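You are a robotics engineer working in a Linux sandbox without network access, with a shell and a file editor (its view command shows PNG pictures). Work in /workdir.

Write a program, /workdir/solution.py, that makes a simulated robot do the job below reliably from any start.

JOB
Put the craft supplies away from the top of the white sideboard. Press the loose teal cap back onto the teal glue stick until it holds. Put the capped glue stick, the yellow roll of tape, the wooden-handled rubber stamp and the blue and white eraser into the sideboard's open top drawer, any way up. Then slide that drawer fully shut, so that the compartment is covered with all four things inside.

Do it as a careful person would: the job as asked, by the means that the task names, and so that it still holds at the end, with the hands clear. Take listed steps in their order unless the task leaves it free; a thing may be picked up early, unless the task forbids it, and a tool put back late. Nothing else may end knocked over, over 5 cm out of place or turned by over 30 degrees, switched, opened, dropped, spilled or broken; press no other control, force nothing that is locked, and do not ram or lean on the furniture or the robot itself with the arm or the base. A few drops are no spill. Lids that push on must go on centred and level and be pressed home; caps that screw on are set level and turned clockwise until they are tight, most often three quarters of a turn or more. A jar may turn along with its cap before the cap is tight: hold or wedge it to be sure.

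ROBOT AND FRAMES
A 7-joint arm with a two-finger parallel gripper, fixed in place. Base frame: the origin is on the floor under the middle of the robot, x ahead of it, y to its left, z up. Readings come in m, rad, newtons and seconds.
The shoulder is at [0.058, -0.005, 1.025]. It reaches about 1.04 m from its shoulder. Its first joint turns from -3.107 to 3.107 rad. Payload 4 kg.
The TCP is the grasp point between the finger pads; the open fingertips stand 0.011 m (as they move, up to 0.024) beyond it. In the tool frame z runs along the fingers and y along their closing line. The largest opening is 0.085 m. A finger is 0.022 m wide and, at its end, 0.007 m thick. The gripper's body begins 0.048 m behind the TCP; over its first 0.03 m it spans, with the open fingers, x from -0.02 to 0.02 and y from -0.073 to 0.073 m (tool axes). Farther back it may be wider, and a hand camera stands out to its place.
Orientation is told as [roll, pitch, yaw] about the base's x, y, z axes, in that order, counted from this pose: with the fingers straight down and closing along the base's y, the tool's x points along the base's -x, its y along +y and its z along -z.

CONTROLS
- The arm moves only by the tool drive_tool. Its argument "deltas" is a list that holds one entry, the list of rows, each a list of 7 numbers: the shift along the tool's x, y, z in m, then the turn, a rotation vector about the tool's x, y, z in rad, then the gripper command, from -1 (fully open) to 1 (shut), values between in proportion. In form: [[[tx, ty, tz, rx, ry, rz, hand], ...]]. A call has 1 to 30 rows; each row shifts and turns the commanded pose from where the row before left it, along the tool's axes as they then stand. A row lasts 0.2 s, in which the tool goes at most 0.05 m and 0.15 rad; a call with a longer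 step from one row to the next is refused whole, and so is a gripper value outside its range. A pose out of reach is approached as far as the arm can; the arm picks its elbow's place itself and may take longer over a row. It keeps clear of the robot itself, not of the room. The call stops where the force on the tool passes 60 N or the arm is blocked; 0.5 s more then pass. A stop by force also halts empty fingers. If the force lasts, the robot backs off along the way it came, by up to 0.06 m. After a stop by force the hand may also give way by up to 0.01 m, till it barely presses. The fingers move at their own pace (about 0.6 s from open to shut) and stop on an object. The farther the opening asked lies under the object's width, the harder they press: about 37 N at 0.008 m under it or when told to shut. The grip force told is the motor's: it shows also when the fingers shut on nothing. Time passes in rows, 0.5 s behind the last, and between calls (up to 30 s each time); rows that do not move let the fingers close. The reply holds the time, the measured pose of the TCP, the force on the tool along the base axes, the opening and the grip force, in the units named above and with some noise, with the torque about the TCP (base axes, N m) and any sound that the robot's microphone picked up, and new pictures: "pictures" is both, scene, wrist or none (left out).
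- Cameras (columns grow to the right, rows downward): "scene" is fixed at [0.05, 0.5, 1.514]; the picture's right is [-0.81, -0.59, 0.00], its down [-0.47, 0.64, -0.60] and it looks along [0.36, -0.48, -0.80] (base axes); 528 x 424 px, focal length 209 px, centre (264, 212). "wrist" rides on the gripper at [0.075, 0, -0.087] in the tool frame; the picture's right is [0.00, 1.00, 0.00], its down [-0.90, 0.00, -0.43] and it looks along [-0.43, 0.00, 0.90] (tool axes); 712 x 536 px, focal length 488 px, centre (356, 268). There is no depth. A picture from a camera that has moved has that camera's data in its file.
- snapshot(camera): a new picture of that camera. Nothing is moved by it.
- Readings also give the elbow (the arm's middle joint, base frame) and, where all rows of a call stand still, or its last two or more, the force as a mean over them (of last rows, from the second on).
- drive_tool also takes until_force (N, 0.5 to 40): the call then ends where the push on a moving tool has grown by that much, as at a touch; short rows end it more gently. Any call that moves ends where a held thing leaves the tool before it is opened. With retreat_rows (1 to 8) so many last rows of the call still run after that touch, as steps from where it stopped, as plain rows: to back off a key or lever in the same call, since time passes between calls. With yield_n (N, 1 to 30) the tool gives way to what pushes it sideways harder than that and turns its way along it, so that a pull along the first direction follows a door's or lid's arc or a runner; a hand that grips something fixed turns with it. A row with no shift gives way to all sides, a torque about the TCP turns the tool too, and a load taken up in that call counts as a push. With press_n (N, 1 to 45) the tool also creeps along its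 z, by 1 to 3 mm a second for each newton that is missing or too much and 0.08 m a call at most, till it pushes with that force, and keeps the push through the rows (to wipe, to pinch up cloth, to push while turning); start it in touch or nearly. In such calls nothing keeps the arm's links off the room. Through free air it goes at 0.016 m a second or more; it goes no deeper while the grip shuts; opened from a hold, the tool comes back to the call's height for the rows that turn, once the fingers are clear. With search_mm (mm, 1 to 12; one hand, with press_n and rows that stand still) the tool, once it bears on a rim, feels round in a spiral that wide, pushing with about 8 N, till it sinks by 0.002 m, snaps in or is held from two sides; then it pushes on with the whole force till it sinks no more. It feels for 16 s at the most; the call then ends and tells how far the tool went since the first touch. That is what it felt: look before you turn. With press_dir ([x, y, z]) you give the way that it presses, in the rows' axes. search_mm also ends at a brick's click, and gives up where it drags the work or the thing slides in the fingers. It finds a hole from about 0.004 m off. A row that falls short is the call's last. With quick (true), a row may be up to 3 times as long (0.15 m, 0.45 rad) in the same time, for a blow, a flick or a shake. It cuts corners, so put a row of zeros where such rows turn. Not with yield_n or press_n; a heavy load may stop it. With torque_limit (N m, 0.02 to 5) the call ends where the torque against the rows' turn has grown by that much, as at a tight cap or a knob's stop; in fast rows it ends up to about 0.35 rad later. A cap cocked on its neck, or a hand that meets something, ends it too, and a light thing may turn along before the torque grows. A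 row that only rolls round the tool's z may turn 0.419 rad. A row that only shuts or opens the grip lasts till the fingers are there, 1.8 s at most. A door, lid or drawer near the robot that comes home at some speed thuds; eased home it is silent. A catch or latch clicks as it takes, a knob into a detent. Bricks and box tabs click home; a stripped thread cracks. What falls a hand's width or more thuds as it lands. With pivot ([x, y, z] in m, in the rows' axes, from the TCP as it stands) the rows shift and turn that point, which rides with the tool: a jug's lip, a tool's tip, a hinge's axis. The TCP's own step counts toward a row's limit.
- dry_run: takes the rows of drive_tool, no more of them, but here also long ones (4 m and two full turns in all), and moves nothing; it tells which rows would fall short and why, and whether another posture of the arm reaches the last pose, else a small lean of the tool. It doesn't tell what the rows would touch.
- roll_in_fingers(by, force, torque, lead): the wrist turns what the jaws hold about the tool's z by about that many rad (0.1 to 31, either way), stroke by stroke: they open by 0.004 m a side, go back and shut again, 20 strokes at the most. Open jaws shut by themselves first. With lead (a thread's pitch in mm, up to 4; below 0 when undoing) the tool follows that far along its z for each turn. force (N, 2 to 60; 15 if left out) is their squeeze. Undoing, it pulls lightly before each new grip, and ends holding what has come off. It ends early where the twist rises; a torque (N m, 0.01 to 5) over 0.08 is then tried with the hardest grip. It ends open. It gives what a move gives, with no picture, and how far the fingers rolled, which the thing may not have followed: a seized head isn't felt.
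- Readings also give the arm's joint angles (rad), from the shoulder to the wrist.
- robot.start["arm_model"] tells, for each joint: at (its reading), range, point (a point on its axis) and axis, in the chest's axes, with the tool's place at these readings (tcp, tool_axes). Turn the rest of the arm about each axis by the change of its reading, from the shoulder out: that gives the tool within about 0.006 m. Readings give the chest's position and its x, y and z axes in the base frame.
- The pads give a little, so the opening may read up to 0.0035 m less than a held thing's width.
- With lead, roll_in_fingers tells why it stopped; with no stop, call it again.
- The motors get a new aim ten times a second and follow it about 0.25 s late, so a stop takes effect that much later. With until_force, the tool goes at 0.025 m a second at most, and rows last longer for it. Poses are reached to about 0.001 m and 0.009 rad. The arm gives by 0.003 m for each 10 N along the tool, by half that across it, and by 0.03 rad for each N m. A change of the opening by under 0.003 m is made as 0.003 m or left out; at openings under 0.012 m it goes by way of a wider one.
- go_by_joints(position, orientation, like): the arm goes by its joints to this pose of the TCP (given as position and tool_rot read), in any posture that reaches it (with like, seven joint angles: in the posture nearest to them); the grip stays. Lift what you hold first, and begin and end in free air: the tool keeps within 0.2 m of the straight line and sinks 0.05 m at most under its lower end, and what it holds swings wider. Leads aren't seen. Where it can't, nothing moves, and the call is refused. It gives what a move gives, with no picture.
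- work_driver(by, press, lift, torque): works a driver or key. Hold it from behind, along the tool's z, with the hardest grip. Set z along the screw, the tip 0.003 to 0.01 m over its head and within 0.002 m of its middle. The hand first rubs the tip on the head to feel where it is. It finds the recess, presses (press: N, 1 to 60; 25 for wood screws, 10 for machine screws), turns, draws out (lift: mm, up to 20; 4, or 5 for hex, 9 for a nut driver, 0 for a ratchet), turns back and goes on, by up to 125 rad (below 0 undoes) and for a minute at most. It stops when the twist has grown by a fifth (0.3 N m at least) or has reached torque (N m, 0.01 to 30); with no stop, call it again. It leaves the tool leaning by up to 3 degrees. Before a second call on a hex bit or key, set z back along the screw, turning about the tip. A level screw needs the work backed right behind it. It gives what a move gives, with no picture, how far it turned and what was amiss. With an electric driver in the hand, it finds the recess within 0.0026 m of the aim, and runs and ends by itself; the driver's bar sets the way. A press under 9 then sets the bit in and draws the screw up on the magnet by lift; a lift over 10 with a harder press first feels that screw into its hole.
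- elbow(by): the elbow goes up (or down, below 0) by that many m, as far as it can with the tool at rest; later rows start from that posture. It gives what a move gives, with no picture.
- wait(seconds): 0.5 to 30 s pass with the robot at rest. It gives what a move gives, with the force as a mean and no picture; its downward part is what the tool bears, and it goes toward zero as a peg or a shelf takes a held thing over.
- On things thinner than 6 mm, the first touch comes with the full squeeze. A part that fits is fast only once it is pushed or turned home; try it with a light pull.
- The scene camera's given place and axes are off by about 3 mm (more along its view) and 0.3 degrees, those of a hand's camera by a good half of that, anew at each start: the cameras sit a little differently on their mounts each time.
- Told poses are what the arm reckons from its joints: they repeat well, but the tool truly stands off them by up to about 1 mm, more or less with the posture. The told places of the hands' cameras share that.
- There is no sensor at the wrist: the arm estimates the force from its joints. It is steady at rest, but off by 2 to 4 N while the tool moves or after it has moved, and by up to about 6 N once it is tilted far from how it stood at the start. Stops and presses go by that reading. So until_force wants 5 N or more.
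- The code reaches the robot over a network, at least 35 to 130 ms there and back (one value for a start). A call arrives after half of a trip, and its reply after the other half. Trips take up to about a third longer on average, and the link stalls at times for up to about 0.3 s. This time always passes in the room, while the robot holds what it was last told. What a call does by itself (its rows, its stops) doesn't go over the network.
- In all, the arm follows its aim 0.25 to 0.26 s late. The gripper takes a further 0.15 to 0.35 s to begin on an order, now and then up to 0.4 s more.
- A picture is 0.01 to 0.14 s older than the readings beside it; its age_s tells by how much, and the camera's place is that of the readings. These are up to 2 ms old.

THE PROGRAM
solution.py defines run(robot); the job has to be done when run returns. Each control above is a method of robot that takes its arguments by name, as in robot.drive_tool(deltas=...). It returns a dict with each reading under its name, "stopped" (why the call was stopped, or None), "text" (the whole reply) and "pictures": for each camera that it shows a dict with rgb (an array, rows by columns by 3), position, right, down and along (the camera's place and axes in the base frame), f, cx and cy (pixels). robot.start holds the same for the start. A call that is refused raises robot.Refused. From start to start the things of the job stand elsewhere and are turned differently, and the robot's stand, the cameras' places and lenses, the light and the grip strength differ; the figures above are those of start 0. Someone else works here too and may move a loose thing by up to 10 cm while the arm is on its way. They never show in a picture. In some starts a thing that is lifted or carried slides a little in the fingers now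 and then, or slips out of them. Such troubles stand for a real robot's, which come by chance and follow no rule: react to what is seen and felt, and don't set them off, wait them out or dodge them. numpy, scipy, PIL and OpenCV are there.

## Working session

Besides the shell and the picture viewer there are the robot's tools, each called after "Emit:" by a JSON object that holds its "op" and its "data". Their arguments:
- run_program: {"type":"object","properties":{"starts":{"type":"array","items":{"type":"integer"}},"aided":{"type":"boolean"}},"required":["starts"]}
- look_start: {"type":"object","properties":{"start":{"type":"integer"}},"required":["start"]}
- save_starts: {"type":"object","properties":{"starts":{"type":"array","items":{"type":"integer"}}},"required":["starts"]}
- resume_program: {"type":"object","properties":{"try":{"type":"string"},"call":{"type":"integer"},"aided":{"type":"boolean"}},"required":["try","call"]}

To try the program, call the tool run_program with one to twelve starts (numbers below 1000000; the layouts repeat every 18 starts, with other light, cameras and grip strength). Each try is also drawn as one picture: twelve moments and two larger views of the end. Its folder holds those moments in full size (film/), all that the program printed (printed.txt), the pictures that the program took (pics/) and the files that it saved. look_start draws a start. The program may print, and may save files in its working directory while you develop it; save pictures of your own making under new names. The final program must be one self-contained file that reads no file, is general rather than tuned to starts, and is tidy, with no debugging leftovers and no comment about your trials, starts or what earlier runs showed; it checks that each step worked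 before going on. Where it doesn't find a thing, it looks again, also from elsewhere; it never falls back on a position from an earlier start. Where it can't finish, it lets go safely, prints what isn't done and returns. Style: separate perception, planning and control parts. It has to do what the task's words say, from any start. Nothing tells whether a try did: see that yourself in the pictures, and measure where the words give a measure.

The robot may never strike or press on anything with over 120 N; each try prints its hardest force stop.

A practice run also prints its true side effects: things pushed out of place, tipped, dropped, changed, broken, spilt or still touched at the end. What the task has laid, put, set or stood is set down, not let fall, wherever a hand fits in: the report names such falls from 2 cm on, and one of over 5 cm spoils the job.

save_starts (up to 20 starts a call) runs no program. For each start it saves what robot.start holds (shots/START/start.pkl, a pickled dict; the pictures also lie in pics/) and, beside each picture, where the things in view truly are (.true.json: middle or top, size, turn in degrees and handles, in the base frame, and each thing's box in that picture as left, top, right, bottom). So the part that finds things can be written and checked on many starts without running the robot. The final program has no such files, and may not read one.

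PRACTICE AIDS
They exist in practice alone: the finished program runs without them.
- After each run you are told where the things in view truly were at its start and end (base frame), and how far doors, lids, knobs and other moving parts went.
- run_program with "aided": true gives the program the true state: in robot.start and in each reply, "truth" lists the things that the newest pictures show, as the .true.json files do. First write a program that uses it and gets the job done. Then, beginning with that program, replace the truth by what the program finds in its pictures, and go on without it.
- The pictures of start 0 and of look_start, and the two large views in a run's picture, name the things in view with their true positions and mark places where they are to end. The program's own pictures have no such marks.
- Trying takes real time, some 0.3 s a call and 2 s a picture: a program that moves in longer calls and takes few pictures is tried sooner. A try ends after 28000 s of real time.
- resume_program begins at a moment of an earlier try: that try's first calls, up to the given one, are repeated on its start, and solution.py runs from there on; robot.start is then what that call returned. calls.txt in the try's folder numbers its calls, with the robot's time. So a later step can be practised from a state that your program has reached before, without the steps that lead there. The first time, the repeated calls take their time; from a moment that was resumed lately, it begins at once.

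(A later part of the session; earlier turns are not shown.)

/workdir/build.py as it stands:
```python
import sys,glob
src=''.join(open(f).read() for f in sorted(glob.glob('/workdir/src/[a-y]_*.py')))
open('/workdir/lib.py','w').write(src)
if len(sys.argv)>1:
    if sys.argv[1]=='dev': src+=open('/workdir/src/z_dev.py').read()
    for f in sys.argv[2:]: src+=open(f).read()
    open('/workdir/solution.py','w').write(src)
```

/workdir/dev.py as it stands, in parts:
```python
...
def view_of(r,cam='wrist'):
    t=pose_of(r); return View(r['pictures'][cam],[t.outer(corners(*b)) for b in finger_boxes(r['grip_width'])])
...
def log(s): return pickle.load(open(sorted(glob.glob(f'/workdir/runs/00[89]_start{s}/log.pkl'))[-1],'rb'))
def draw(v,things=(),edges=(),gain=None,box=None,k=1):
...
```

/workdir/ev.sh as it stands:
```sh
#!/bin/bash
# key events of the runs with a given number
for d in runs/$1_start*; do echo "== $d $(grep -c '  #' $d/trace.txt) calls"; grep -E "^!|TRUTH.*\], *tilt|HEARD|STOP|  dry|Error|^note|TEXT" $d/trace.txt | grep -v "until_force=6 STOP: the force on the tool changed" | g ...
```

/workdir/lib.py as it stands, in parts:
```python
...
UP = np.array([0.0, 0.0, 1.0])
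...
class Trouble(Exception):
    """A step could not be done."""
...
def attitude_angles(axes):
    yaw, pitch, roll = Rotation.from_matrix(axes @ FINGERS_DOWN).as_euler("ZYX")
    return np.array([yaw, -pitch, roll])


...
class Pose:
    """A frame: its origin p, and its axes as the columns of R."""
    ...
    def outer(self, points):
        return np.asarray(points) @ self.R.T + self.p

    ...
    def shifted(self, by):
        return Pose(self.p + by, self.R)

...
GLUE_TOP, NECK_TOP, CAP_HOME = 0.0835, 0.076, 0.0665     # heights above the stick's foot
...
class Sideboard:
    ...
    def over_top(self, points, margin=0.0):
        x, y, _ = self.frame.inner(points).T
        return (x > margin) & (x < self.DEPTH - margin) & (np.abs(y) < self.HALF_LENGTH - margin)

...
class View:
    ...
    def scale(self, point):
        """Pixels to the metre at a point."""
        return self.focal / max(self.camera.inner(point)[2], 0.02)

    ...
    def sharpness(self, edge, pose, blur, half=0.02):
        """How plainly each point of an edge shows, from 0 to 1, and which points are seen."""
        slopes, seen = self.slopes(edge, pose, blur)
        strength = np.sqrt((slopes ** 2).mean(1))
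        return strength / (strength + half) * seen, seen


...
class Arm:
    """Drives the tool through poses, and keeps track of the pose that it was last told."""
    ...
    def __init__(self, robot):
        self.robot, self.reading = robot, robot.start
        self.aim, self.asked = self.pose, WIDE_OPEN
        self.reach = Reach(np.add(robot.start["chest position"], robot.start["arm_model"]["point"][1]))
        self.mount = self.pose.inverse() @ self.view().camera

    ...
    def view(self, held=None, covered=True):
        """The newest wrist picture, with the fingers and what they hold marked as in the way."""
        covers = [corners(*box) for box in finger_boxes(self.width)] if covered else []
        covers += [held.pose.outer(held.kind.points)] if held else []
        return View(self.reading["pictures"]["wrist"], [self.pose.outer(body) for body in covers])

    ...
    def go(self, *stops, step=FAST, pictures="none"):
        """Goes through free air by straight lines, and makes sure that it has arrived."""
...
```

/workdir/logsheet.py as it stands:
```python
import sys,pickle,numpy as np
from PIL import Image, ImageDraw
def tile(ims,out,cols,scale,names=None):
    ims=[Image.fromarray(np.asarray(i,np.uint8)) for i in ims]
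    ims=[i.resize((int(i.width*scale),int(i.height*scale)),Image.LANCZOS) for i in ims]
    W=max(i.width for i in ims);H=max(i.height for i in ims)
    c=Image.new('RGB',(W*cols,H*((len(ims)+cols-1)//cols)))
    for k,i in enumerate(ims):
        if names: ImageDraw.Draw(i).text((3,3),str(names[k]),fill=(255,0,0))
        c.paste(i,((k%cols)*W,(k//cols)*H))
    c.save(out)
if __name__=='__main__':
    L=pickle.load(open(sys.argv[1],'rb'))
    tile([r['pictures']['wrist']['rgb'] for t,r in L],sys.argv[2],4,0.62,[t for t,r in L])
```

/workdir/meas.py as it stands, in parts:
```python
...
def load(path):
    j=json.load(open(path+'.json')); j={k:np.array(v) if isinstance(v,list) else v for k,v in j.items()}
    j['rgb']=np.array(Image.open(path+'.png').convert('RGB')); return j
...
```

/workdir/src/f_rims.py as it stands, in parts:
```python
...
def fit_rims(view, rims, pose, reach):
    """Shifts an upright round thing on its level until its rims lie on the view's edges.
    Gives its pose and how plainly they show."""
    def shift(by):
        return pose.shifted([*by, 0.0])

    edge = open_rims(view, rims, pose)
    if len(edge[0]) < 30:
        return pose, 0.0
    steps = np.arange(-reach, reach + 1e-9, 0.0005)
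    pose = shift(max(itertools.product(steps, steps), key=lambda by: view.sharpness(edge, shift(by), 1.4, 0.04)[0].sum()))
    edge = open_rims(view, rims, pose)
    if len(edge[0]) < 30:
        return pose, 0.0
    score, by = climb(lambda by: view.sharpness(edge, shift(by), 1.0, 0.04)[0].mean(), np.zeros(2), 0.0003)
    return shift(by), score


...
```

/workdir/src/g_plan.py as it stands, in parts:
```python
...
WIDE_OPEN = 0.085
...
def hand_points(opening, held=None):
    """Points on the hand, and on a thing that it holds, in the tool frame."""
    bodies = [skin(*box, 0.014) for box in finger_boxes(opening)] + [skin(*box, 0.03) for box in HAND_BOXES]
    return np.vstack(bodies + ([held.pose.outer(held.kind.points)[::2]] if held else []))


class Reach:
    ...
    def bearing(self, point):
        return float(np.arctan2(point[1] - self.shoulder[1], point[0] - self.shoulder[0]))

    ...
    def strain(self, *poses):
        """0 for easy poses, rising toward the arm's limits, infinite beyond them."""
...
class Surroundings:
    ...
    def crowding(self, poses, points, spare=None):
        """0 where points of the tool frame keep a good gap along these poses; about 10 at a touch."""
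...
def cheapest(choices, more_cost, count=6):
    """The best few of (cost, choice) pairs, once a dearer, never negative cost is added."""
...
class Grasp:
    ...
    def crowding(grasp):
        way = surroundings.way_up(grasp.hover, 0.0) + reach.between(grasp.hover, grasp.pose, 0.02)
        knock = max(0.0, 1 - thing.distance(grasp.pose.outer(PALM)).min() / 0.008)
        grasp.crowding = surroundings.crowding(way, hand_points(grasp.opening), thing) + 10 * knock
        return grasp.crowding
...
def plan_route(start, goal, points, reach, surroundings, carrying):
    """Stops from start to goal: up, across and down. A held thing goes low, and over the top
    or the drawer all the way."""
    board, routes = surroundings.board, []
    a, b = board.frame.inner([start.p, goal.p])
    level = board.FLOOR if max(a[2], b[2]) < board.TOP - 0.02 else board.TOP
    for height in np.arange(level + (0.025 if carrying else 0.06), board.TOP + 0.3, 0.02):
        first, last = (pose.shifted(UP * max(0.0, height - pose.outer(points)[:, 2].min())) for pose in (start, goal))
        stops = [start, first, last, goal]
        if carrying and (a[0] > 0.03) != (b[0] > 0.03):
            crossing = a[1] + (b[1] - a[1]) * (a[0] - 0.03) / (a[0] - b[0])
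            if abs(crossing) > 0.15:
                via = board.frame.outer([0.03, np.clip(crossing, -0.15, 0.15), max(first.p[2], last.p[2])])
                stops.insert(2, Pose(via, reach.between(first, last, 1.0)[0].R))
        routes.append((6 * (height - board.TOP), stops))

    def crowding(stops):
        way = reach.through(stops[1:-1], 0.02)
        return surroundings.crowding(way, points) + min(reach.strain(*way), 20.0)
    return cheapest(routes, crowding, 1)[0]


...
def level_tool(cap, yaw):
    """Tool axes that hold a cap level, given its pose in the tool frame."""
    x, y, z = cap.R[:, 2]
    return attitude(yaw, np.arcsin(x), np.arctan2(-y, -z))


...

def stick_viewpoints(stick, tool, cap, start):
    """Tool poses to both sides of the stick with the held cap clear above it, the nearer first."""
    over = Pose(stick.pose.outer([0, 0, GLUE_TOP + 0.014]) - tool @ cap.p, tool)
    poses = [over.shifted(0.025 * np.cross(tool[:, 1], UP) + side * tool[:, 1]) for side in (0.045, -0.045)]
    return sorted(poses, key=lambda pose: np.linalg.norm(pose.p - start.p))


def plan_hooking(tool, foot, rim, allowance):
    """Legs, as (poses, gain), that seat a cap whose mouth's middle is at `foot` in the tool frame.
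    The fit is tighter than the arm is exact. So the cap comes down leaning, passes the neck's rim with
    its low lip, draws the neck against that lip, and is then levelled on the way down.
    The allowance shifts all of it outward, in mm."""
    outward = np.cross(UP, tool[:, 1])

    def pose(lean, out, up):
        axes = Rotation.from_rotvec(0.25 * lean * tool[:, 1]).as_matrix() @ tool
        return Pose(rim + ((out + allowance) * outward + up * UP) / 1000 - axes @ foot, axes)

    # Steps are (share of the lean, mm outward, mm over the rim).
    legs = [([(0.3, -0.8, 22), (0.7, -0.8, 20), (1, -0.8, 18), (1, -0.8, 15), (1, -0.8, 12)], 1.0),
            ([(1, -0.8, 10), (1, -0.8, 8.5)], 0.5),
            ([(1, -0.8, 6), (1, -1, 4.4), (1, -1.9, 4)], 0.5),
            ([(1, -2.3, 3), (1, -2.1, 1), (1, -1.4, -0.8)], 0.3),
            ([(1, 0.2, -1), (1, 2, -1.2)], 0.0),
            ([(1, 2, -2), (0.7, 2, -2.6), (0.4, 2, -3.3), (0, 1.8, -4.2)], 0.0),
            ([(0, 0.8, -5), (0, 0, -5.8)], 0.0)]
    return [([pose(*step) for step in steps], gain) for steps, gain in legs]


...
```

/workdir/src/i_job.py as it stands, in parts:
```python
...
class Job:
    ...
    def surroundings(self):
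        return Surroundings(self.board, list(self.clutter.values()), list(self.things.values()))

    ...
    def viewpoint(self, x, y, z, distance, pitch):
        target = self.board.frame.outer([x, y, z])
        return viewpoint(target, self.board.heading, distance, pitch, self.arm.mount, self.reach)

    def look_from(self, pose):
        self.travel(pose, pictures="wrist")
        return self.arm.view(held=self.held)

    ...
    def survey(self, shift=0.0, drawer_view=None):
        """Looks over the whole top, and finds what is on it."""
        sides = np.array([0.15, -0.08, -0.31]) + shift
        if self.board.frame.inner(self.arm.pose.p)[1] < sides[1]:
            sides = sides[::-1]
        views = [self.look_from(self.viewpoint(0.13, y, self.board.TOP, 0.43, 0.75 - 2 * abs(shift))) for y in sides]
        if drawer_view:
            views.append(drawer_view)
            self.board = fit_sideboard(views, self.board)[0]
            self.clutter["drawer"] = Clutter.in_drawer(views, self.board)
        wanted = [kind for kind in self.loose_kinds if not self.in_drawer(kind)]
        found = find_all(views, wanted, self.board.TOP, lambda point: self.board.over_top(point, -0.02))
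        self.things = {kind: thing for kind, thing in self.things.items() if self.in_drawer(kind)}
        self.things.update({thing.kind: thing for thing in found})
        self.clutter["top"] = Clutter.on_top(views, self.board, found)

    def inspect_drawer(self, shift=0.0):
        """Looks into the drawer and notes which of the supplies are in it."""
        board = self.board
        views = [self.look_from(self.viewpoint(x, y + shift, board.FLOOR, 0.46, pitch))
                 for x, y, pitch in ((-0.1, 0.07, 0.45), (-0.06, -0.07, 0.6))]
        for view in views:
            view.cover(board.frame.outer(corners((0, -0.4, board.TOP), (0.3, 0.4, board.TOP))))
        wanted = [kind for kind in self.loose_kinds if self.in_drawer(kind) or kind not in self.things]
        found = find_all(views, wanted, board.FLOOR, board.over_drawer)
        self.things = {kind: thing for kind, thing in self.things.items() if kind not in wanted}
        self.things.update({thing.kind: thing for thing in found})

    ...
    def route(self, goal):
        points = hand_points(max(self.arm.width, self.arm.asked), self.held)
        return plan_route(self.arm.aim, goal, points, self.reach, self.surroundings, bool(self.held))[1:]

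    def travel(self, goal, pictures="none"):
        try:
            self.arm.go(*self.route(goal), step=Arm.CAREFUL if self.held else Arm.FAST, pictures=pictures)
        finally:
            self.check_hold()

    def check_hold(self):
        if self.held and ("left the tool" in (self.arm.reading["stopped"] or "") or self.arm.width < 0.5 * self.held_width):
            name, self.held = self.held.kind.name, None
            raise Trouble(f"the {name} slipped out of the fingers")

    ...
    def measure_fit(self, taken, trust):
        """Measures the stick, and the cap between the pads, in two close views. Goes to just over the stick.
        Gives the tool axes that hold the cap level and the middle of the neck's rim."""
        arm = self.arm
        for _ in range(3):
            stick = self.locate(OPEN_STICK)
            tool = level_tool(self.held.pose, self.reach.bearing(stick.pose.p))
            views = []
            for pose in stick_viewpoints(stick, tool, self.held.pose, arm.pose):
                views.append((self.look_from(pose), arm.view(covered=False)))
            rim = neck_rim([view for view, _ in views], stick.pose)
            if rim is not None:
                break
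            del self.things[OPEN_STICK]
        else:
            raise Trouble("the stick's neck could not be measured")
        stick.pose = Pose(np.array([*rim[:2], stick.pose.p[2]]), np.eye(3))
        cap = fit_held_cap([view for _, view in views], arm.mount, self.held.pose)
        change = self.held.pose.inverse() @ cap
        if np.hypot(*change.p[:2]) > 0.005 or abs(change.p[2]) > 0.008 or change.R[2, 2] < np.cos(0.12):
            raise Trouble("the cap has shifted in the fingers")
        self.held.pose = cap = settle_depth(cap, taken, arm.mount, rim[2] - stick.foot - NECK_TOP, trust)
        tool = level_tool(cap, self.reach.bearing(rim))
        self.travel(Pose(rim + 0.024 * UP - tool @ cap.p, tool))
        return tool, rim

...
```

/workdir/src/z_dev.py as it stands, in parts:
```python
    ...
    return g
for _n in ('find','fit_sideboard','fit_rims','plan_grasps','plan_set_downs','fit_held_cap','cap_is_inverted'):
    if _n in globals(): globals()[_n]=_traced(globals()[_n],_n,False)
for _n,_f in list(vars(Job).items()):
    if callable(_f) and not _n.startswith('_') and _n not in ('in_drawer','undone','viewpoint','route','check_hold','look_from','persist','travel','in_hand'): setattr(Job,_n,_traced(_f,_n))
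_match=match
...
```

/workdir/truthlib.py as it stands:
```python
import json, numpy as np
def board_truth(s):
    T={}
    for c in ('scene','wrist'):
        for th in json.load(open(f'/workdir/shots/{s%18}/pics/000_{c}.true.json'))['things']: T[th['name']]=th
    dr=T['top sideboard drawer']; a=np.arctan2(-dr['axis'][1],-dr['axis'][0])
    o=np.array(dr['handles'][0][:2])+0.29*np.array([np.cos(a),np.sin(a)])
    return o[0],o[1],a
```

```bash
cd /workdir; ./ev.sh 022 | cut -c1-170; for s in 7 8; do echo; awk '/^>cap_stick/{n++} n<=2&&n>=1' runs/022_start$s/trace.txt | grep -vE "^=plan_gr|^=can_do|^>|^=locate" | sed -E 's/ q\[[^]]*\]//; s/, /,/g' | cut -c1-150 | head -48; done
```

```text
== runs/022_start12 68 calls
note thread True [ 0.1 -0.2 -0.1]
  #23 5 t61.7 p[0.2595,-0.6587,0.8948] w0.0264 until_force=18  HEARD:snap g24.9 
  TEXT out of reach,approached as far as the arm can: row 1
  #79 10 t215.3 p[0.2793,-0.606,0.7531] w0.0 until_force=15 STOP: force HEARD:click g15.0 
== runs/022_start16 69 calls
note thread True [0.3 0.3 0.4]
  #23 5 t60.9 p[0.8014,0.1174,0.8966] w0.0256 until_force=18 STOP: force HEARD:snap g44.2 
  TEXT out of reach,approached as far as the arm can: row 1
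  #80 10 t218.8 p[0.6263,0.2292,0.7539] w0.0 until_force=15 STOP: force HEARD:click g35.5 
== runs/022_start17 67 calls
note thread True [ 0.1  0.1 -0.2]
  #23 5 t61.4 p[0.2013,-0.6945,0.8954] w0.0261 until_force=18 STOP: force HEARD:snap g22.8 
  TEXT out of reach,approached as far as the arm can: row 1
  #78 10 t214.1 p[0.2712,-0.6264,0.7537] w0.0 until_force=15 STOP: force HEARD:click g18.8 
== runs/022_start7 101 calls
  #13 12 t39.4 p[0.4611,0.4793,0.9277] w0.0 STOP: the held thing left the tool; the commanded pose is now the measured  HEARD:thud g23.4 PIC7
!measure_fit Trouble the cap slipped out of the fingers
  #35 11 t103.8 p[0.3749,0.2712,0.6409] w0.0525 until_force=8 STOP: force 
!pick Trouble the fingers met something on their way to the cap
  TEXT out of reach,approached as far as the arm can: row 1
  #53 11 t159.2 p[0.3758,0.2713,0.6407] w0.0525 until_force=8 STOP: force 
!pick Trouble the fingers met something on their way to the cap
  TEXT out of reach,approached as far as the arm can: row 1
  #65 11 t195.9 p[0.3757,0.2711,0.6408] w0.0525 until_force=8 STOP: force 
!pick Trouble the fingers met something on their way to the cap
  TEXT out of reach,approached as far as the arm can: row 1
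  #78 11 t234.3 p[0.3752,0.2717,0.641] w0.0525 until_force=8 STOP: force 
!pick Trouble the fingers met something on their way to the cap
  #89 11 t267.9 p[0.3754,0.2721,0.6409] w0.0525 until_force=8 STOP: force 
!pick Trouble the fingers met something on their way to the cap
  TEXT out of reach,approached as far as the arm can: row 1
  #101 11 t301.5 p[0.3749,0.2719,0.6409] w0.0525 until_force=8 STOP: force 
!pick Trouble the fingers met something on their way to the cap
  TEXT out of reach,approached as far as the arm can: row 1
  #113 11 t335.1 p[0.3758,0.2725,0.6407] w0.0525 until_force=8 STOP: force 
!pick Trouble the fingers met something on their way to the cap
  TEXT out of reach,approached as far as the arm can: row 1
== runs/022_start8 91 calls
  #13 22 t47.2 p[0.6872,0.1339,0.9222] w0.0 STOP: the held thing left the tool; the commanded pose is now the measured  HEARD:thud,thud g15.3 PIC7
!measure_fit Trouble the cap slipped out of the fingers
  #29 30 t97.3 p[0.5524,0.2016,0.8718] w0.0 STOP: the held thing left the tool; the commanded pose is now the measured  HEARD:thud g17.3 
!measure_fit Trouble the cap slipped out of the fingers
  TEXT out of reach,approached as far as the arm can: row 1
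!pick Trouble the fingers did not close on the cap as they should
  TEXT out of reach,approached as far as the arm can: row 1
!pick Trouble the fingers did not close on the cap as they should
  TEXT out of reach,approached as far as the arm can: row 1
  #67 11 t210.2 p[0.5496,0.2231,0.6259] w0.052 until_force=8 STOP: force 
!pick Trouble the fingers met something on their way to the cap
!pick Trouble the fingers did not close on the cap as they should
  TEXT out of reach,approached as far as the arm can: row 1
!pick Trouble the fingers did not close on the cap as they should
  TEXT out of reach,approached as far as the arm can: row 1
  #102 3 t307.9 p[0.5535,0.255,0.7265] w0.086 STOP: the force on the tool passed its limit at 67 N (the readings are from  g0.1 PIC39
  TEXT stops so far: 1,the hardest at 67 N | stopped in row 2: the force on the tool passed its limit at 67 N (the readings are from after the stop); the commanded pose i
!pick Stopped stopped in row 2: the force on the tool passed its limit at 67 N (the readings are from after the stop); the commanded pose is now the measured one
  TEXT stops so far: 1,the hardest at 67 N
  TEXT out of reach,approached as far as the arm can: row 1 | stops so far: 1,the hardest at 67 N
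== runs/022_start9 66 calls
note thread True [ 0.5  0.2 -0.3]
  #23 5 t59.2 p[0.7022,0.2007,0.8957] w0.0256 until_force=18 STOP: force HEARD:snap g23.1 
  #77 11 t211.7 p[0.6261,0.2703,0.7536] w0.0 until_force=15 STOP: force HEARD:click g12.9 

=choose_grasp <grasp <[0.5881,0.5217,0.8289] [0.87,0.35,-0.0]> 0.026 0.052>
  #7 13 t27.8 p[0.5781,0.5101,0.937] w0.0851 F[0.5,0.48,-0.47]   g0.0 PIC5
=find <cap [0.5911,0.5249,0.812] up1.00 L0.93>
=find None
=find <tape [0.528,0.641,0.8075] up1.00 L0.81>
=find None
=refresh <cap [0.5911,0.5249,0.812] up1.00 L0.93>
=choose_grasp <grasp <[0.5873,0.5205,0.8289] [0.87,0.35,-0.0]> 0.026 0.052>
  #9 5 t30.5 p[0.5779,0.5091,0.9366] w0.0525 F[-0.34,0.21,0.4]   g0.0 
  #10 5 t32.0 p[0.5824,0.5147,0.8831] w0.0525 F[0.32,-0.34,-1.33]   g0.2 PIC6
=match [0.8807 0.9992]
  #11 11 t34.9 p[0.5881,0.5206,0.8291] w0.0518 F[0.7,0.7,3.0] until_force=8   g0.1 
  #12 5 t36.8 p[0.5879,0.5209,0.8299] w0.0253 F[0.4,1.47,0.85]   g29.2 
  #13 12 t39.4 p[0.4611,0.4793,0.9277] w0.0 F[0.36,-0.25,-0.43] STOP: the held thing left the tool; the commanded pose is now the measured  HEARD:thud
!measure_fit Trouble the cap slipped out of the fingers
!cap_stick Trouble the cap slipped out of the fingers
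  #14 5 t41.4 p[0.4612,0.4795,0.928] w0.0198 F[0.18,0.67,-1.04]   g0.3 
  #15 6 t43.2 p[0.4614,0.4799,0.9679] w0.0198 F[0.5,-0.2,-2.0]   g0.0 
  #16 3 t44.4 p[0.4611,0.4792,0.9974] w0.0198 F[0.92,0.78,-0.93]   g0.1 
  #17 8 t46.5 p[0.3783,0.5321,1.0941] w0.0198 F[0.67,0.15,-1.05]   g0.0 PIC8
  #18 10 t49.4 p[0.5262,0.3821,1.0941] w0.0198 F[0.73,0.14,-1.08]   g0.0 PIC9
  #19 10 t52.0 p[0.6775,0.2341,1.0938] w0.0198 F[0.12,0.13,0.54]   g0.1 PIC10
=find None
=find <open glue stick [0.4396,0.5297,0.8418] up1.00 L0.52>
=find <open glue stick [0.4396,0.5297,0.8418] up1.00 L0.52>
=find None
=find <tape [0.5294,0.6408,0.8075] up1.00 L0.74>
=find <stamp [0.8402,0.3198,0.839] up1.00 L0.80>
=find None
  #20 15 t56.6 p[0.3288,0.3854,0.924] w0.0198 F[1.95,-0.26,-0.39]   g0.0 PIC11
  TRUTH glue stick cap [0.593,0.523,0.812] -> [0.357,0.278,0.588] tilt 90
  #21 8 t58.9 p[0.4147,0.2831,0.9153] w0.0198 F[-0.15,1.11,-1.69]   g0.0 PIC12
=find None
=find None
  #22 13 t62.1 p[0.6558,0.3568,1.1154] w0.0198 F[-1.02,-0.42,-1.27]   g0.1 PIC13
  #23 10 t64.8 p[0.4992,0.5141,1.1153] w0.0198 F[-0.61,0.96,-0.02]   g0.0 PIC14
  #24 10 t67.3 p[0.3419,0.6721,1.1149] w0.0198 F[0.46,-1.31,-0.65]   g0.1 PIC15
=find None
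=find None
=find None
=find None
=find <tape [0.5293,0.6403,0.8075] up1.00 L0.73>
=find <stamp [0.8401,0.3207,0.839] up1.00 L0.88>
=find None
  #25 10 t70.5 p[0.4828,0.5112,1.1128] w0.0198 F[0.71,0.07,-0.87]   g0.1 PIC16
  #26 10 t73.1 p[0.6391,0.3557,1.1128] w0.0198 F[0.79,1.07,-0.61]   g0.0 PIC17
  #27 10 t75.7 p[0.7699,0.1844,1.1056] w0.0198 F[0.96,-0.08,0.07]   g0.0 PIC18
=find None

=choose_grasp <grasp <[0.7278,0.1411,0.829] [-1.22,0.45,-0.0]> 0.026 0.052>
  #7 15 t32.7 p[0.7209,0.1602,0.9343] w0.0853 F[-0.28,-0.01,0.07]   g0.0 PIC5
=find <cap [0.7301,0.1341,0.812] up1.00 L0.94>
=find None
=find <tape [0.8392,0.1135,0.8075] up1.00 L0.79>
=find None
=find None
=refresh <cap [0.7301,0.1341,0.812] up1.00 L0.94>
=choose_grasp <grasp <[0.7276,0.1411,0.829] [-1.22,0.45,-0.0]> 0.026 0.052>
  #9 5 t37.0 p[0.721,0.16,0.9345] w0.052 F[-0.36,-0.43,-0.18]   g0.1 
  #10 5 t38.6 p[0.7238,0.1505,0.8817] w0.052 F[0.44,-1.17,-0.73]   g0.0 PIC6
=match [0.9284 0.9991]
  #11 11 t41.5 p[0.7274,0.1411,0.8289] w0.052 F[0.6,-1.5,0.4] until_force=8   g0.1 
  #12 5 t43.5 p[0.7274,0.1412,0.8289] w0.0252 F[0.64,-1.51,0.33]   g21.7 
  #13 22 t47.2 p[0.6872,0.1339,0.9222] w0.0 F[0.5,0.0,0.6] STOP: the held thing left the tool; the commanded pose is now the measured  HEARD:thud,thud
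  TRUTH glue stick cap [0.73,0.134,0.812] -> [0.523,0.25,0.594] tilt 48
!measure_fit Trouble the cap slipped out of the fingers
!cap_stick Trouble the cap slipped out of the fingers
  #14 5 t49.2 p[0.6872,0.1335,0.9223] w0.0201 F[0.4,-0.63,0.5]   g0.1 
  #15 6 t51.1 p[0.687,0.1338,0.9623] w0.0201 F[-0.1,-1.1,1.0]   g0.1 
  #16 3 t52.3 p[0.687,0.1343,0.9928] w0.0201 F[0.3,-0.53,0.98]   g0.0 
  #17 10 t54.9 p[0.6453,0.2024,1.0956] w0.0201 F[-0.21,-0.2,0.75]   g0.1 PIC8
  #18 10 t57.6 p[0.6435,-0.0087,1.0958] w0.0201 F[0.11,-0.27,0.33]   g0.1 PIC9
  #19 10 t60.3 p[0.6451,-0.2193,1.0953] w0.0201 F[0.22,-1.09,0.6]   g0.0 PIC10
=find None
=find <open glue stick [0.7082,0.09,0.8418] up1.00 L0.51>
=find <open glue stick [0.7082,0.09,0.8418] up1.00 L0.51>
=find None
=find <tape [0.8384,0.1143,0.8075] up1.00 L0.82>
=find <stamp [0.9038,-0.0705,0.839] up1.00 L0.87>
=find <eraser [0.7423,-0.0985,0.806] up1.00 L0.81>
  #20 15 t65.3 p[0.5075,0.1368,0.9244] w0.0201 F[-0.56,-0.9,1.09]   g0.1 PIC11
  TRUTH glue stick cap [0.523,0.25,0.594] -> [0.512,0.231,0.587] tilt 0
  #21 8 t67.6 p[0.4953,0.0006,0.9162] w0.0201 F[0.72,-0.63,0.13]   g0.0 PIC12
=find <cap [0.5121,0.2322,0.588] up1.00 L0.82>
=choose_grasp <grasp <[0.5136,0.2235,0.6038] [1.75,0.75,0.0]> 0.026 0.052>
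  #23 23 t79.0 p[0.5198,0.1934,0.7019] w0.0853 F[1.16,-1.08,2.34]   g0.0 PIC13
=find <cap [0.5119,0.2332,0.588] up1.00 L0.86>
=find None
=find None
=refresh <cap [0.5119,0.2332,0.588] up1.00 L0.86>
=choose_grasp <grasp <[0.5134,0.2246,0.6038] [1.75,0.75,0.0]> 0.026 0.052>
  #25 5 t86.8 p[0.5198,0.1947,0.702] w0.0524 F[1.04,-0.88,2.83]   g0.1 
  #26 5 t88.4 p[0.5172,0.2094,0.6527] w0.0524 F[0.82,-0.79,2.36]   g0.1 PIC14
=match [0.8817 0.9992]
  #27 11 t91.3 p[0.5142,0.225,0.6046] w0.0524 F[0.4,-1.5,1.9] until_force=8   g0.0 
  #28 5 t93.4 p[0.5141,0.2248,0.6047] w0.0258 F[0.44,-1.52,1.94]   g21.3 
  #29 30 t97.3 p[0.5524,0.2016,0.8718] w0.0 F[0.2,-0.9,1.1] STOP: the held thing left the tool; the commanded pose is now the measured  HEARD:thud g17
```

```bash
cd /workdir; awk '/^>cap_stick/{n++} n>=3' runs/022_start8/trace.txt | grep -E "^=refresh|^=choose|^!pick|TRUTH|^=match|  #.* 5 t.*g[12][0-9]|STOP" | sed -E 's/ q\[[^]]*\]//; s/, /,/g' | cut -c1-130 | head -50; grep -E "^=refresh|^=choose|^=match" runs/022_start7/trace.txt | sed -n 5,11p;  grep -E "PIC" runs/022_start8/trace.txt | sed -E 's/.*#([0-9]+) .* p(\[[^]]*\]).*(PIC.*)/\3 \2/' | sed -n 15,24p | tr '\n' ' '; grep -E "PIC" runs/022_start7/trace.txt | sed -E 's/.*#([0-9]+) .* p(\[[^]]*\]).*(PIC.*)/\3 \2/' | sed -n 19,24p | tr '\n' ' '
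```

```text
  TRUTH glue stick cap [0.512,0.231,0.587] -> [0.557,0.231,0.588] tilt 89
=choose_grasp <grasp <[0.5555,0.2221,0.6038] [1.4,0.75,0.0]> 0.026 0.052>
=refresh <cap [0.5561,0.2321,0.588] up1.00 L0.83>
=choose_grasp <grasp <[0.5546,0.2235,0.6038] [1.4,0.75,0.0]> 0.026 0.052>
=match [0.8262 0.9992]
  #42 5 t137.1 p[0.5551,0.2239,0.604] w0.0354 F[0.37,-1.24,2.32]   g21.5 
!pick Trouble the fingers did not close on the cap as they should
=choose_grasp <grasp <[0.5565,0.2217,0.6038] [1.4,0.75,0.0]> 0.026 0.052>
=refresh <cap [0.5578,0.2318,0.588] up1.00 L0.82>
=choose_grasp <grasp <[0.5563,0.2232,0.6038] [1.4,0.75,0.0]> 0.026 0.052>
=match [0.8339 0.9992]
  #55 5 t177.2 p[0.5565,0.2231,0.6045] w0.0354 F[-0.2,-1.33,1.54]   g21.6 
!pick Trouble the fingers did not close on the cap as they should
=choose_grasp <grasp <[0.5598,0.2294,0.6031] [2.18,0.05,0.0]> 0.026 0.052>
=refresh <cap [0.5584,0.2298,0.589] up0.00 L0.80>
=choose_grasp <grasp <[0.5528,0.2266,0.605] [0.52,0.45,-0.0]> 0.026 0.052>
=match [0.8286 0.9992]
  #67 11 t210.2 p[0.5496,0.2231,0.6259] w0.052 F[-0.4,-2.5,0.5] until_force=8 STOP: the force on the tool changed by as much as wa
!pick Trouble the fingers met something on their way to the cap
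=choose_grasp <grasp <[0.5572,0.2223,0.6038] [1.4,0.75,0.0]> 0.026 0.052>
=refresh <cap [0.5583,0.2323,0.588] up1.00 L0.83>
=choose_grasp <grasp <[0.5568,0.2236,0.6038] [1.4,0.75,0.0]> 0.026 0.052>
=match [0.8351 0.9992]
  #79 5 t244.3 p[0.5568,0.2246,0.6037] w0.0354 F[0.31,0.15,0.84]   g21.5 
!pick Trouble the fingers did not close on the cap as they should
=choose_grasp <grasp <[0.5571,0.2222,0.6038] [1.4,0.75,0.0]> 0.026 0.052>
=refresh <cap [0.5577,0.2321,0.588] up1.00 L0.82>
=choose_grasp <grasp <[0.5561,0.2235,0.6038] [1.4,0.75,0.0]> 0.026 0.052>
=match [0.8309 0.9992]
  #92 5 t284.1 p[0.5571,0.223,0.6044] w0.0354 F[-0.82,-0.18,2.37]   g21.1 
!pick Trouble the fingers did not close on the cap as they should
=choose_grasp <grasp <[0.5566,0.2347,0.6049] [-0.85,0.35,-0.0]> 0.026 0.040>
  #102 3 t307.9 p[0.5535,0.255,0.7265] w0.086 F[-2.6,-0.6,6.1] STOP: the force on the tool passed its limit at 67 N (the readings 
  TRUTH glue stick cap [0.558,0.231,0.588] -> [0.543,0.231,0.588] tilt 89
!pick Stopped stopped in row 2: the force on the tool passed its limit at 67 N (the readings are from after the stop); the command
=choose_grasp <grasp <[0.3635, 0.2824, 0.6044] [2.97, 0.65, 0.0]> 0.026 0.052>
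=refresh <cap [0.3568, 0.2746, 0.588] up1.00 L0.82>
=choose_grasp <grasp <[0.3651, 0.2732, 0.6044] [2.97, 0.65, 0.0]> 0.026 0.052>
=match [0.805 0.9991]
=choose_grasp <grasp <[0.3652, 0.2787, 0.6044] [2.97, 0.65, 0.0]> 0.026 0.052>
=refresh <cap [0.3572, 0.2744, 0.588] up1.00 L0.80>
=choose_grasp <grasp <[0.3656, 0.2729, 0.6044] [2.97, 0.65, 0.0]> 0.026 0.052>
PIC15 [0.5066, 0.1366, 0.9251] PIC16 [0.4946, 0.0008, 0.9157] PIC17 [0.5502, 0.1922, 0.7017] PIC18 [0.5523, 0.2083, 0.6526] PIC19 [0.5072, 0.1374, 0.9255] PIC20 [0.4955, 0.0015, 0.9171] PIC21 [0.5512, 0.191, 0.7018] PIC22 [0.5539, 0.2076, 0.6535] PIC23 [0.5061, 0.1365, 0.9247] PIC24 [0.4942, 0.0008, 0.9164] PIC19 [0.2811, 0.4337, 0.9241] PIC20 [0.3686, 0.3283, 0.9156] PIC21 [0.3905, 0.2774, 0.7052] PIC22 [0.379, 0.2706, 0.6545] PIC23 [0.3296, 0.3852, 0.9237] PIC24 [0.415, 0.2832, 0.915] 
```

```bash
cd /workdir; python - <<'E'
from dev import *
ims=[]
for run,idx in (('022_start7',(19,21,22)),('022_start8',(15,17,18))):
    L=pickle.load(open(f'runs/{run}/log.pkl','rb')); ims+=[draw(view_of(L[i][1])) for i in idx]
    print([t for t in L[idx[-1]][1]['truth'] if t['name']=='glue stick cap'])
tile(ims,'v/a.png',3,.78,['']*6)
E
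```

```text
[{'name': 'glue stick cap', 'centre': [0.357, 0.278, 0.588], 'size': [0.026, 0.026, 0.024], 'yaw': 14.0, 'tilt': 90, 'foot_top_z': [0.57, 0.606]}]
[{'name': 'glue stick cap', 'centre': [0.557, 0.231, 0.588], 'size': [0.026, 0.026, 0.024], 'yaw': 33.0, 'tilt': 89, 'foot_top_z': [0.575, 0.601]}]
```

View /workdir/v/a.png

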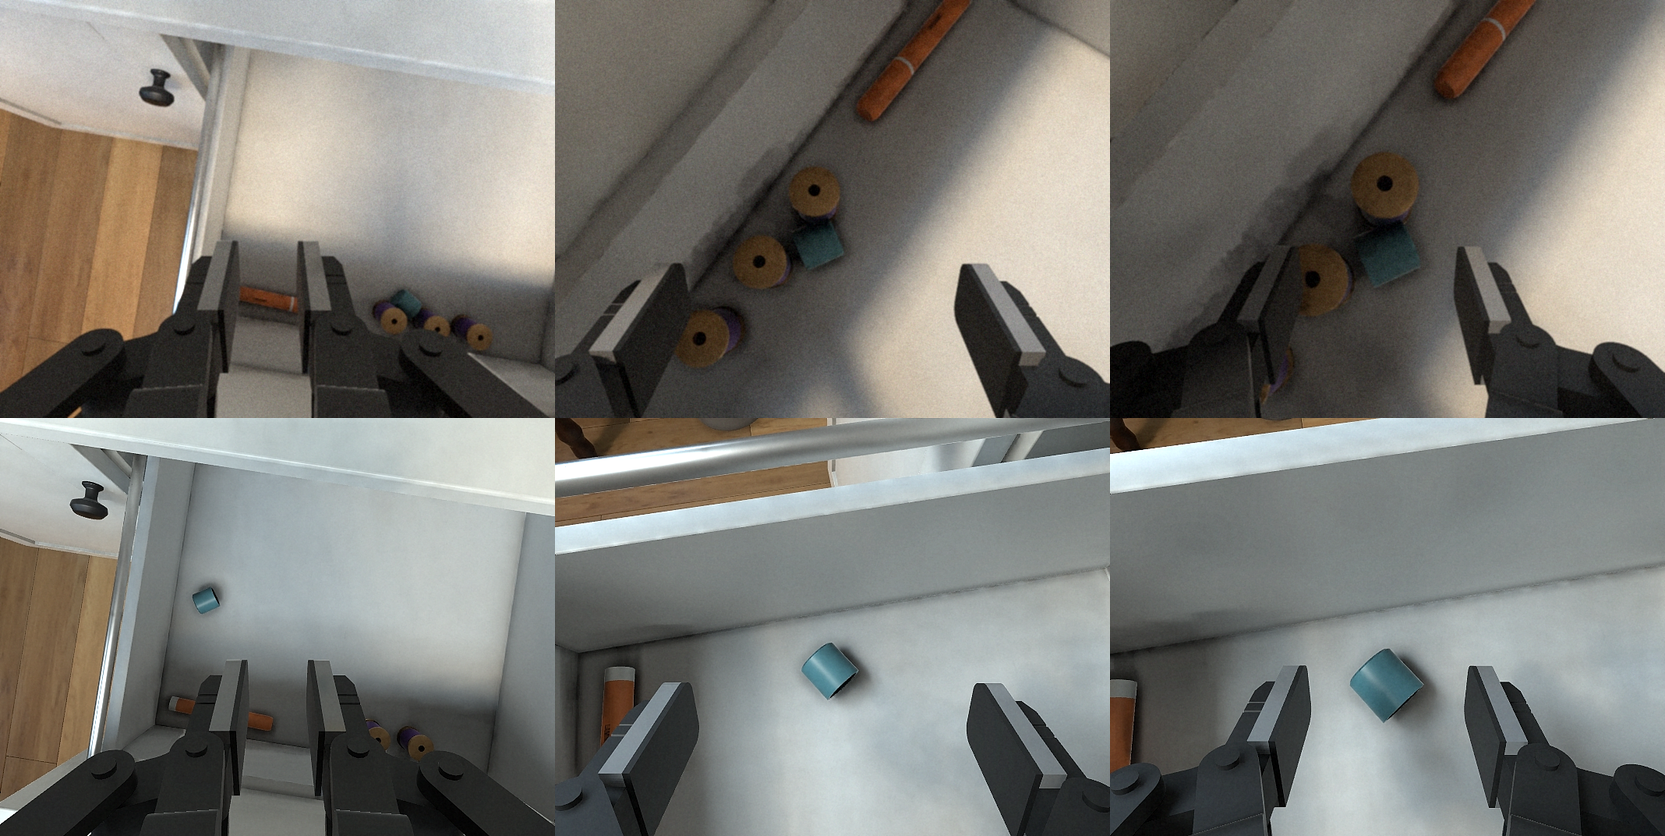

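```bash
cd /workdir; python - <<'E'
from dev import *
r=pickle.load(open('shots/0/start.pkl','rb')); print(r['arm_model']['range'])
p='src/g_plan.py'; s=open(p).read()
a=s.index("def stick_viewpoints"); b=s.index("def plan_hooking")
s=s[:a]+'''def plan_stick_views(stick, held, width, start, reach, surroundings):
    """Pairs of tool poses, the nearer first, that show the stick's neck from both sides. The cap is
    held level and, where there is room, just over the top, so that it could not fall far."""
    choices = []
    for swing, height in itertools.product(np.arange(-4, 5) * 0.4, (0.012, 0.03, 0.06, GLUE_TOP + 0.014)):
        tool = level_tool(held.pose, reach.bearing(stick.pose.p) + swing)
        feet = [stick.pose.p + height * UP + 0.047 * np.cross(tool[:, 1], UP) + side * (0.018 + 0.27 * height) * tool[:, 1]
                for side in (-1, 1)]
        pair = sorted((Pose(foot - tool @ held.pose.p, tool) for foot in feet), key=lambda pose: np.linalg.norm(pose.p - start.p))
        over = Pose(stick.pose.p + NECK_TOP * UP - tool @ held.pose.p, tool)
        overhang = not surroundings.board.over_top(np.array(feet), 0.008).all()
        choices.append((25 * height + 2.5 * overhang + 0.2 * np.linalg.norm(tool - start.R) + reach.strain(*pair, over), pair))
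    points = hand_points(width, held)
    return cheapest(choices, lambda pair: surroundings.crowding(pair + [pair[1].shifted(0.04 * UP)], points))


'''+s[b:]
s=s.replace("level + (0.025 if carrying else 0.06)","level + (0.012 if carrying else 0.06)")
open(p,'w').write(s)

p='src/i_job.py'; s=open(p).read()
s=s.replace('''            tool = level_tool(self.held.pose, self.reach.bearing(stick.pose.p))
            views = []
            for pose in stick_viewpoints(stick, tool, self.held.pose, arm.pose):
                views.append((self.look_from(pose), arm.view(covered=False)))
''','''            pairs = plan_stick_views(stick, self.held, self.held_width, arm.pose, self.reach, self.surroundings)
            if not pairs:
                raise Trouble("the stick is out of reach")
            views = [(self.look_from(pose), arm.view(covered=False)) for pose in pairs[0]]
''')
s=s.replace("tool = level_tool(cap, self.reach.bearing(rim))\n        self.travel(Pose(rim + 0.024 * UP - tool @ cap.p, tool))",
"""tool = level_tool(cap, attitude_angles(arm.aim.R)[0])
        over = Pose(rim + 0.02 * UP - tool @ cap.p, tool)
        self.move(Pose(np.array([*arm.aim.p[:2], over.p[2]]), tool), over)""")
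s=s.replace('''    def travel(self, goal, pictures="none"):
        try:
            self.arm.go(*self.route(goal), step=Arm.CAREFUL if self.held else Arm.FAST, pictures=pictures)
        finally:
            self.check_hold()
''','''    def move(self, *stops, pictures="none"):
        try:
            self.arm.go(*stops, step=Arm.CAREFUL if self.held else Arm.FAST, pictures=pictures)
        finally:
            self.check_hold()

    def travel(self, goal):
        self.move(*self.route(goal))
''')
s=s.replace('''        self.travel(pose, pictures="wrist")
''','''        self.move(*self.route(pose), pictures="wrist")
''')
s=s.replace('''        sides = np.array([0.15, -0.08, -0.31]) + shift
''','''        self.arm.asked = self.arm.asked if self.held else WIDE_OPEN
        sides = np.array([0.15, -0.08, -0.31]) + shift
''').replace('''        board = self.board
        views = [self.look_from(self.viewpoint(x, y + shift''','''        board = self.board
        self.arm.asked = self.arm.asked if self.held else WIDE_OPEN
        views = [self.look_from(self.viewpoint(x, y + shift''')
open(p,'w').write(s)

p='src/f_rims.py'; s=open(p).read()
s=s.replace('''    steps = np.arange(-reach, reach + 1e-9, 0.0005)
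    pose = shift(max(itertools.product(steps, steps), key=lambda by: view.sharpness(edge, shift(by), 1.4, 0.04)[0].sum()))
''','''    steps = np.arange(-reach, reach + 1e-9, 0.0005)
    blur = max(1.4, round(0.0004 * view.scale(pose.outer(edge[0][-1])), 1))
    pose = shift(max(itertools.product(steps, steps), key=lambda by: view.sharpness(edge, shift(by), blur, 0.04)[0].sum()))
''')
s=s.replace("view.sharpness(edge, shift(by), 1.0, 0.04)[0].mean()","view.sharpness(edge, shift(by), 0.7 * blur, 0.04)[0].mean()")
open(p,'w').write(s)

p='src/g_plan.py'; s=open(p).read()
s=s.replace("[(0.3, -0.8, 22), (0.7, -0.8, 20), (1, -0.8, 18), (1, -0.8, 15), (1, -0.8, 12)]","[(0.4, -0.8, 18), (0.8, -0.8, 16), (1, -0.8, 14), (1, -0.8, 12)]")
open(p,'w').write(s)
p='src/z_dev.py'; s=open(p).read()
s=s.replace("'fit_held_cap',","'fit_held_cap','neck_rim','plan_stick_views','settle_depth',").replace("'travel',","'travel','move',")
open(p,'w').write(s)
E
cat > x_cap.py <<'E'

_cs=Job.cap_stick
def _cap(self):
    _cs(self); raise SystemExit
Job.cap_stick=_cap
_run2=run
def run(robot):
    try: _run2(robot)
    except SystemExit: pass
E
python build.py dev x_cap.py
```

```text
[[-3.05433, 3.05433], [-2.19911, 2.19911], [-3.05433, 3.05433], [0.03491, 2.53073], [-3.05433, 3.05433], [-2.04204, 2.04204], [-3.05433, 3.05433]]
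```

Emit:
{"op": "run_program", "data": {"starts": [10,12], "aided": true}}

```text
start 10: the program ran to its end; ended at 54 s after 24 calls; force stops 0; side effects: glue stick/cap is still touched; picture: runs/023_start10/film.png
truly, at the start (base frame, m): glue stick middle [0.071, 0.83, 0.842], turned -101.0 degrees; washi tape roll middle [0.067, 0.664, 0.807], turned 62.0 degrees; rubber stamp middle [0.284, 0.756, 0.839], turned 107.0 degrees; eraser middle [0.243, 0.679, 0.806], turned -40.0 degrees; top sideboard drawer middle [0.13, 0.518, 0.628], slid to 0.28 (shut 0.0, open 0.348)
truly, at the end (base frame, m): glue stick middle [0.071, 0.833, 0.842], turned -101.0 degrees; washi tape roll middle [0.067, 0.664, 0.807], turned 62.0 degrees; rubber stamp middle [0.284, 0.756, 0.839], turned 107.0 degrees; eraser middle [0.243, 0.679, 0.806], turned -40.0 degrees; top sideboard drawer middle [0.13, 0.518, 0.628], slid to 0.28 (shut 0.0, open 0.348); glue stick cap middle [0.07, 0.832, 0.879], turned 89.0 degrees; measuring jug middle [0.009, 0.968, 0.872], turned 30.0 degrees; tall glass middle [0.211, 0.986, 0.875], turned 90.0 degrees; water mister middle [-0.201, 1.008, 0.912], turned 0.0 degrees
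truly, parts that move: top sideboard drawer slides from 0 (shut) to 348 (open) mm: 280 at the start, 280 to 280 on the way, 280 at the end; kitchen scale tare button slides from 0 (shut) to 2 (open) mm: -0 at the start, -0 to -0 on the way, -0 at the end; Advent journal cover turns from 0 (shut) to 175 (open) degrees: -0 at the start, -0 to -0 on the way, -0 at the end; middle sideboard drawer slides from 0 (shut) to 348 (open) mm: 0 at the start, 0 to 0 on the way, 0 at the end

start 12: the program ran to its end; ended at 59 s after 24 calls; force stops 0; side effects: glue stick/cap is still touched; picture: runs/023_start12/film.png
truly, at the start (base frame, m): glue stick middle [0.26, -0.658, 0.842], turned 30.0 degrees; washi tape roll middle [0.465, -0.471, 0.807], turned -179.0 degrees; rubber stamp middle [0.48, -0.632, 0.839], turned 44.0 degrees; eraser middle [0.211, -0.857, 0.806], turned 123.0 degrees; top sideboard drawer middle [0.239, -0.494, 0.628], slid to 0.28 (shut 0.0, open 0.348)
truly, at the end (base frame, m): glue stick middle [0.261, -0.662, 0.857], turned 30.0 degrees; washi tape roll middle [0.465, -0.471, 0.807], turned -179.0 degrees; rubber stamp middle [0.48, -0.632, 0.839], turned 44.0 degrees; eraser middle [0.211, -0.857, 0.806], turned 123.0 degrees; top sideboard drawer middle [0.239, -0.494, 0.628], slid to 0.28 (shut 0.0, open 0.348); glue stick cap middle [0.261, -0.664, 0.894], turned -59.0 degrees; sponge middle [0.119, -0.911, 0.816]; tall glass middle [0.493, -0.948, 0.875], turned -45.0 degrees; thread spool middle [0.141, -0.471, 0.597], turned -131.0 degrees; measuring jug middle [0.624, -0.792, 0.872], turned -105.0 degrees; thread spool middle [0.175, -0.438, 0.597], turned -147.0 degrees; kitchen scale middle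 [0.651, -0.524, 0.809], turned -135.0 degrees; Advent journal middle [0.254, -1.073, 0.81], turned -135.0 degrees
truly, parts that move: top sideboard drawer slides from 0 (shut) to 348 (open) mm: 280 at the start, 280 to 280 on the way, 280 at the end; kitchen scale tare button slides from 0 (shut) to 2 (open) mm: -0 at the start, -0 to -0 on the way, -0 at the end; Advent journal cover turns from 0 (shut) to 175 (open) degrees: -0 at the start, -0 to -0 on the way, -0 at the end; middle sideboard drawer slides from 0 (shut) to 348 (open) mm: 0 at the start, 0 to 0 on the way, 0 at the end
```

```bash
cd /workdir; R=$(ls runs | tail -1 | cut -c1-3); for s in 10 12; do awk '/^>measure_fit/{n++} n>=1' runs/${R}_start$s/trace.txt | grep -vE "^=plan_gr|^=can_do|^>|^=locate" | sed -E 's/ q\[[^]]*\]//; s/, /,/g; s/STOP: the force.*commanded/force/' | cut -c1-140 | head -24; done; python - <<E
from dev import *
ims=[]
for run in ('${R}_start10','${R}_start12'):
    L=pickle.load(open(f'runs/{run}/log.pkl','rb')); ims+=[draw(view_of(L[i][1])) for i in (7,8)]
tile(ims,'v/a.png',4,.6,['']*4)
E
```

```text
=plan_stick_views [[<[0.0919,0.7815,0.8408] [1.56,0.55,-0.01]> <[0.0494,0.782,0.8406] [1.56,0.55,-0.01]>] [<[0.0968,0.7814,0.8588] [1.56,0.5
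  #13 7 t35.6 p[0.0934,0.783,0.8405] w0.0251 F[-0.33,-0.81,0.66]   g23.1 PIC7
  #14 6 t37.4 p[0.0509,0.7834,0.8402] w0.0251 F[0.29,-0.39,0.25]   g22.6 PIC8
=fit_rims [<[0.072,0.8328,0.8] [0.0,-0.0,3.14]> 0.4397]
=fit_rims [<[0.0721,0.8326,0.8] [0.0,-0.0,3.14]> 0.4341]
=neck_rim [0.0721,0.8327,0.8761]
=fit_held_cap <[-0.0122,0.0012,0.0282] [1.57,0.0,-0.58]>
=settle_depth <[-0.0111,0.0012,0.0268] [1.57,0.0,-0.58]>
  #15 9 t40.6 p[0.0718,0.8284,0.9243] w0.0251 F[-0.12,-0.2,1.56]   g22.6 
=measure_fit [arr [0.0721,0.8327,0.8761]]
  #16 6 t42.5 p[0.0719,0.8213,0.9138] w0.0251 F[-0.28,0.05,0.61]   g22.7 
  #17 4 t43.8 p[0.0704,0.8197,0.911] w0.0251 F[-0.53,-0.2,0.02]   g22.7 
  #18 5 t45.4 p[0.0706,0.819,0.907] w0.0251 F[-0.17,0.23,0.7]   g23.0 
  #19 5 t46.9 p[0.0699,0.8187,0.9014] w0.0251 F[0.5,-0.33,0.17]   g23.1 
  #20 4 t48.3 p[0.0707,0.8215,0.9008] w0.0251 F[0.58,0.02,-0.71]   g23.0 
  #21 6 t50.0 p[0.0703,0.8289,0.9003] w0.0251 F[-0.09,-0.79,1.35]   g22.6 
  #22 4 t51.4 p[0.0706,0.8268,0.8991] w0.0251 F[0.13,0.25,1.35]   g23.3 
note thread True [ 0.2 -0.3  0.4]
  #23 5 t52.9 p[0.0703,0.8295,0.895] w0.0251 F[-0.2,-2.7,15.5] until_force=18  HEARD:snap g23.1 
  #24 2 t53.9 p[0.0702,0.8277,0.8951] w0.0251 F[1.0,-1.2,4.0]   g22.8 
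=press_cap True
=plan_stick_views [[<[0.2627,-0.6023,0.8409] [-1.28,0.35,-0.0]> <[0.222,-0.6145,0.8409] [-1.28,0.35,-0.0]>] [<[0.2402,-0.6048,0.8409] [-0.88
  #13 18 t40.2 p[0.2623,-0.6026,0.8417] w0.0264 F[1.53,1.27,0.19]   g24.3 PIC7
  #14 6 t42.0 p[0.2216,-0.6157,0.8416] w0.0264 F[0.51,0.64,0.1]   g24.7 PIC8
=fit_rims [<[0.2604,-0.659,0.8] [0.0,-0.0,3.14]> 0.5464]
=fit_rims [<[0.2621,-0.6587,0.8] [0.0,-0.0,3.14]> 0.4316]
=neck_rim [0.261,-0.6585,0.8787]
=fit_held_cap <[-0.0036,-0.0021,0.0249] [-1.07,0.17,0.31]>
=settle_depth <[-0.0045,-0.0022,0.0262] [-1.07,0.17,0.31]>
  #15 9 t45.4 p[0.2578,-0.6556,0.9254] w0.0264 F[1.76,-1.18,0.81]   g25.2 
=measure_fit [arr [0.261,-0.6585,0.8787]]
  #16 6 t47.2 p[0.2557,-0.6482,0.9152] w0.0264 F[1.48,-0.39,-0.27]   g24.8 
  #17 4 t48.7 p[0.2556,-0.6475,0.9116] w0.0264 F[1.98,0.58,0.37]   g24.9 
  #18 5 t50.3 p[0.2555,-0.6467,0.9065] w0.0264 F[1.15,1.04,-0.2]   g25.0 
  #19 5 t51.9 p[0.2553,-0.647,0.9019] w0.0264 F[1.95,0.87,1.48]   g25.2 
  #20 4 t53.3 p[0.2564,-0.6508,0.9016] w0.0264 F[0.99,0.99,1.61]   g25.1 
  #21 6 t55.1 p[0.2588,-0.6564,0.9006] w0.0264 F[0.75,0.83,-0.01]   g24.8 
  #22 4 t56.5 p[0.2581,-0.6545,0.8993] w0.0264 F[0.58,0.88,0.79]   g24.9 
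note thread True [ 0.4 -0.1  0.2]
  #23 5 t58.3 p[0.2594,-0.6583,0.8953] w0.0264 F[1.9,-0.4,2.0] until_force=18 force  HEARD:snap g24.9 
  #24 2 t59.3 p[0.2596,-0.6583,0.9102] w0.0264 F[0.8,1.1,-1.0]   g24.8 
=press_cap True
```

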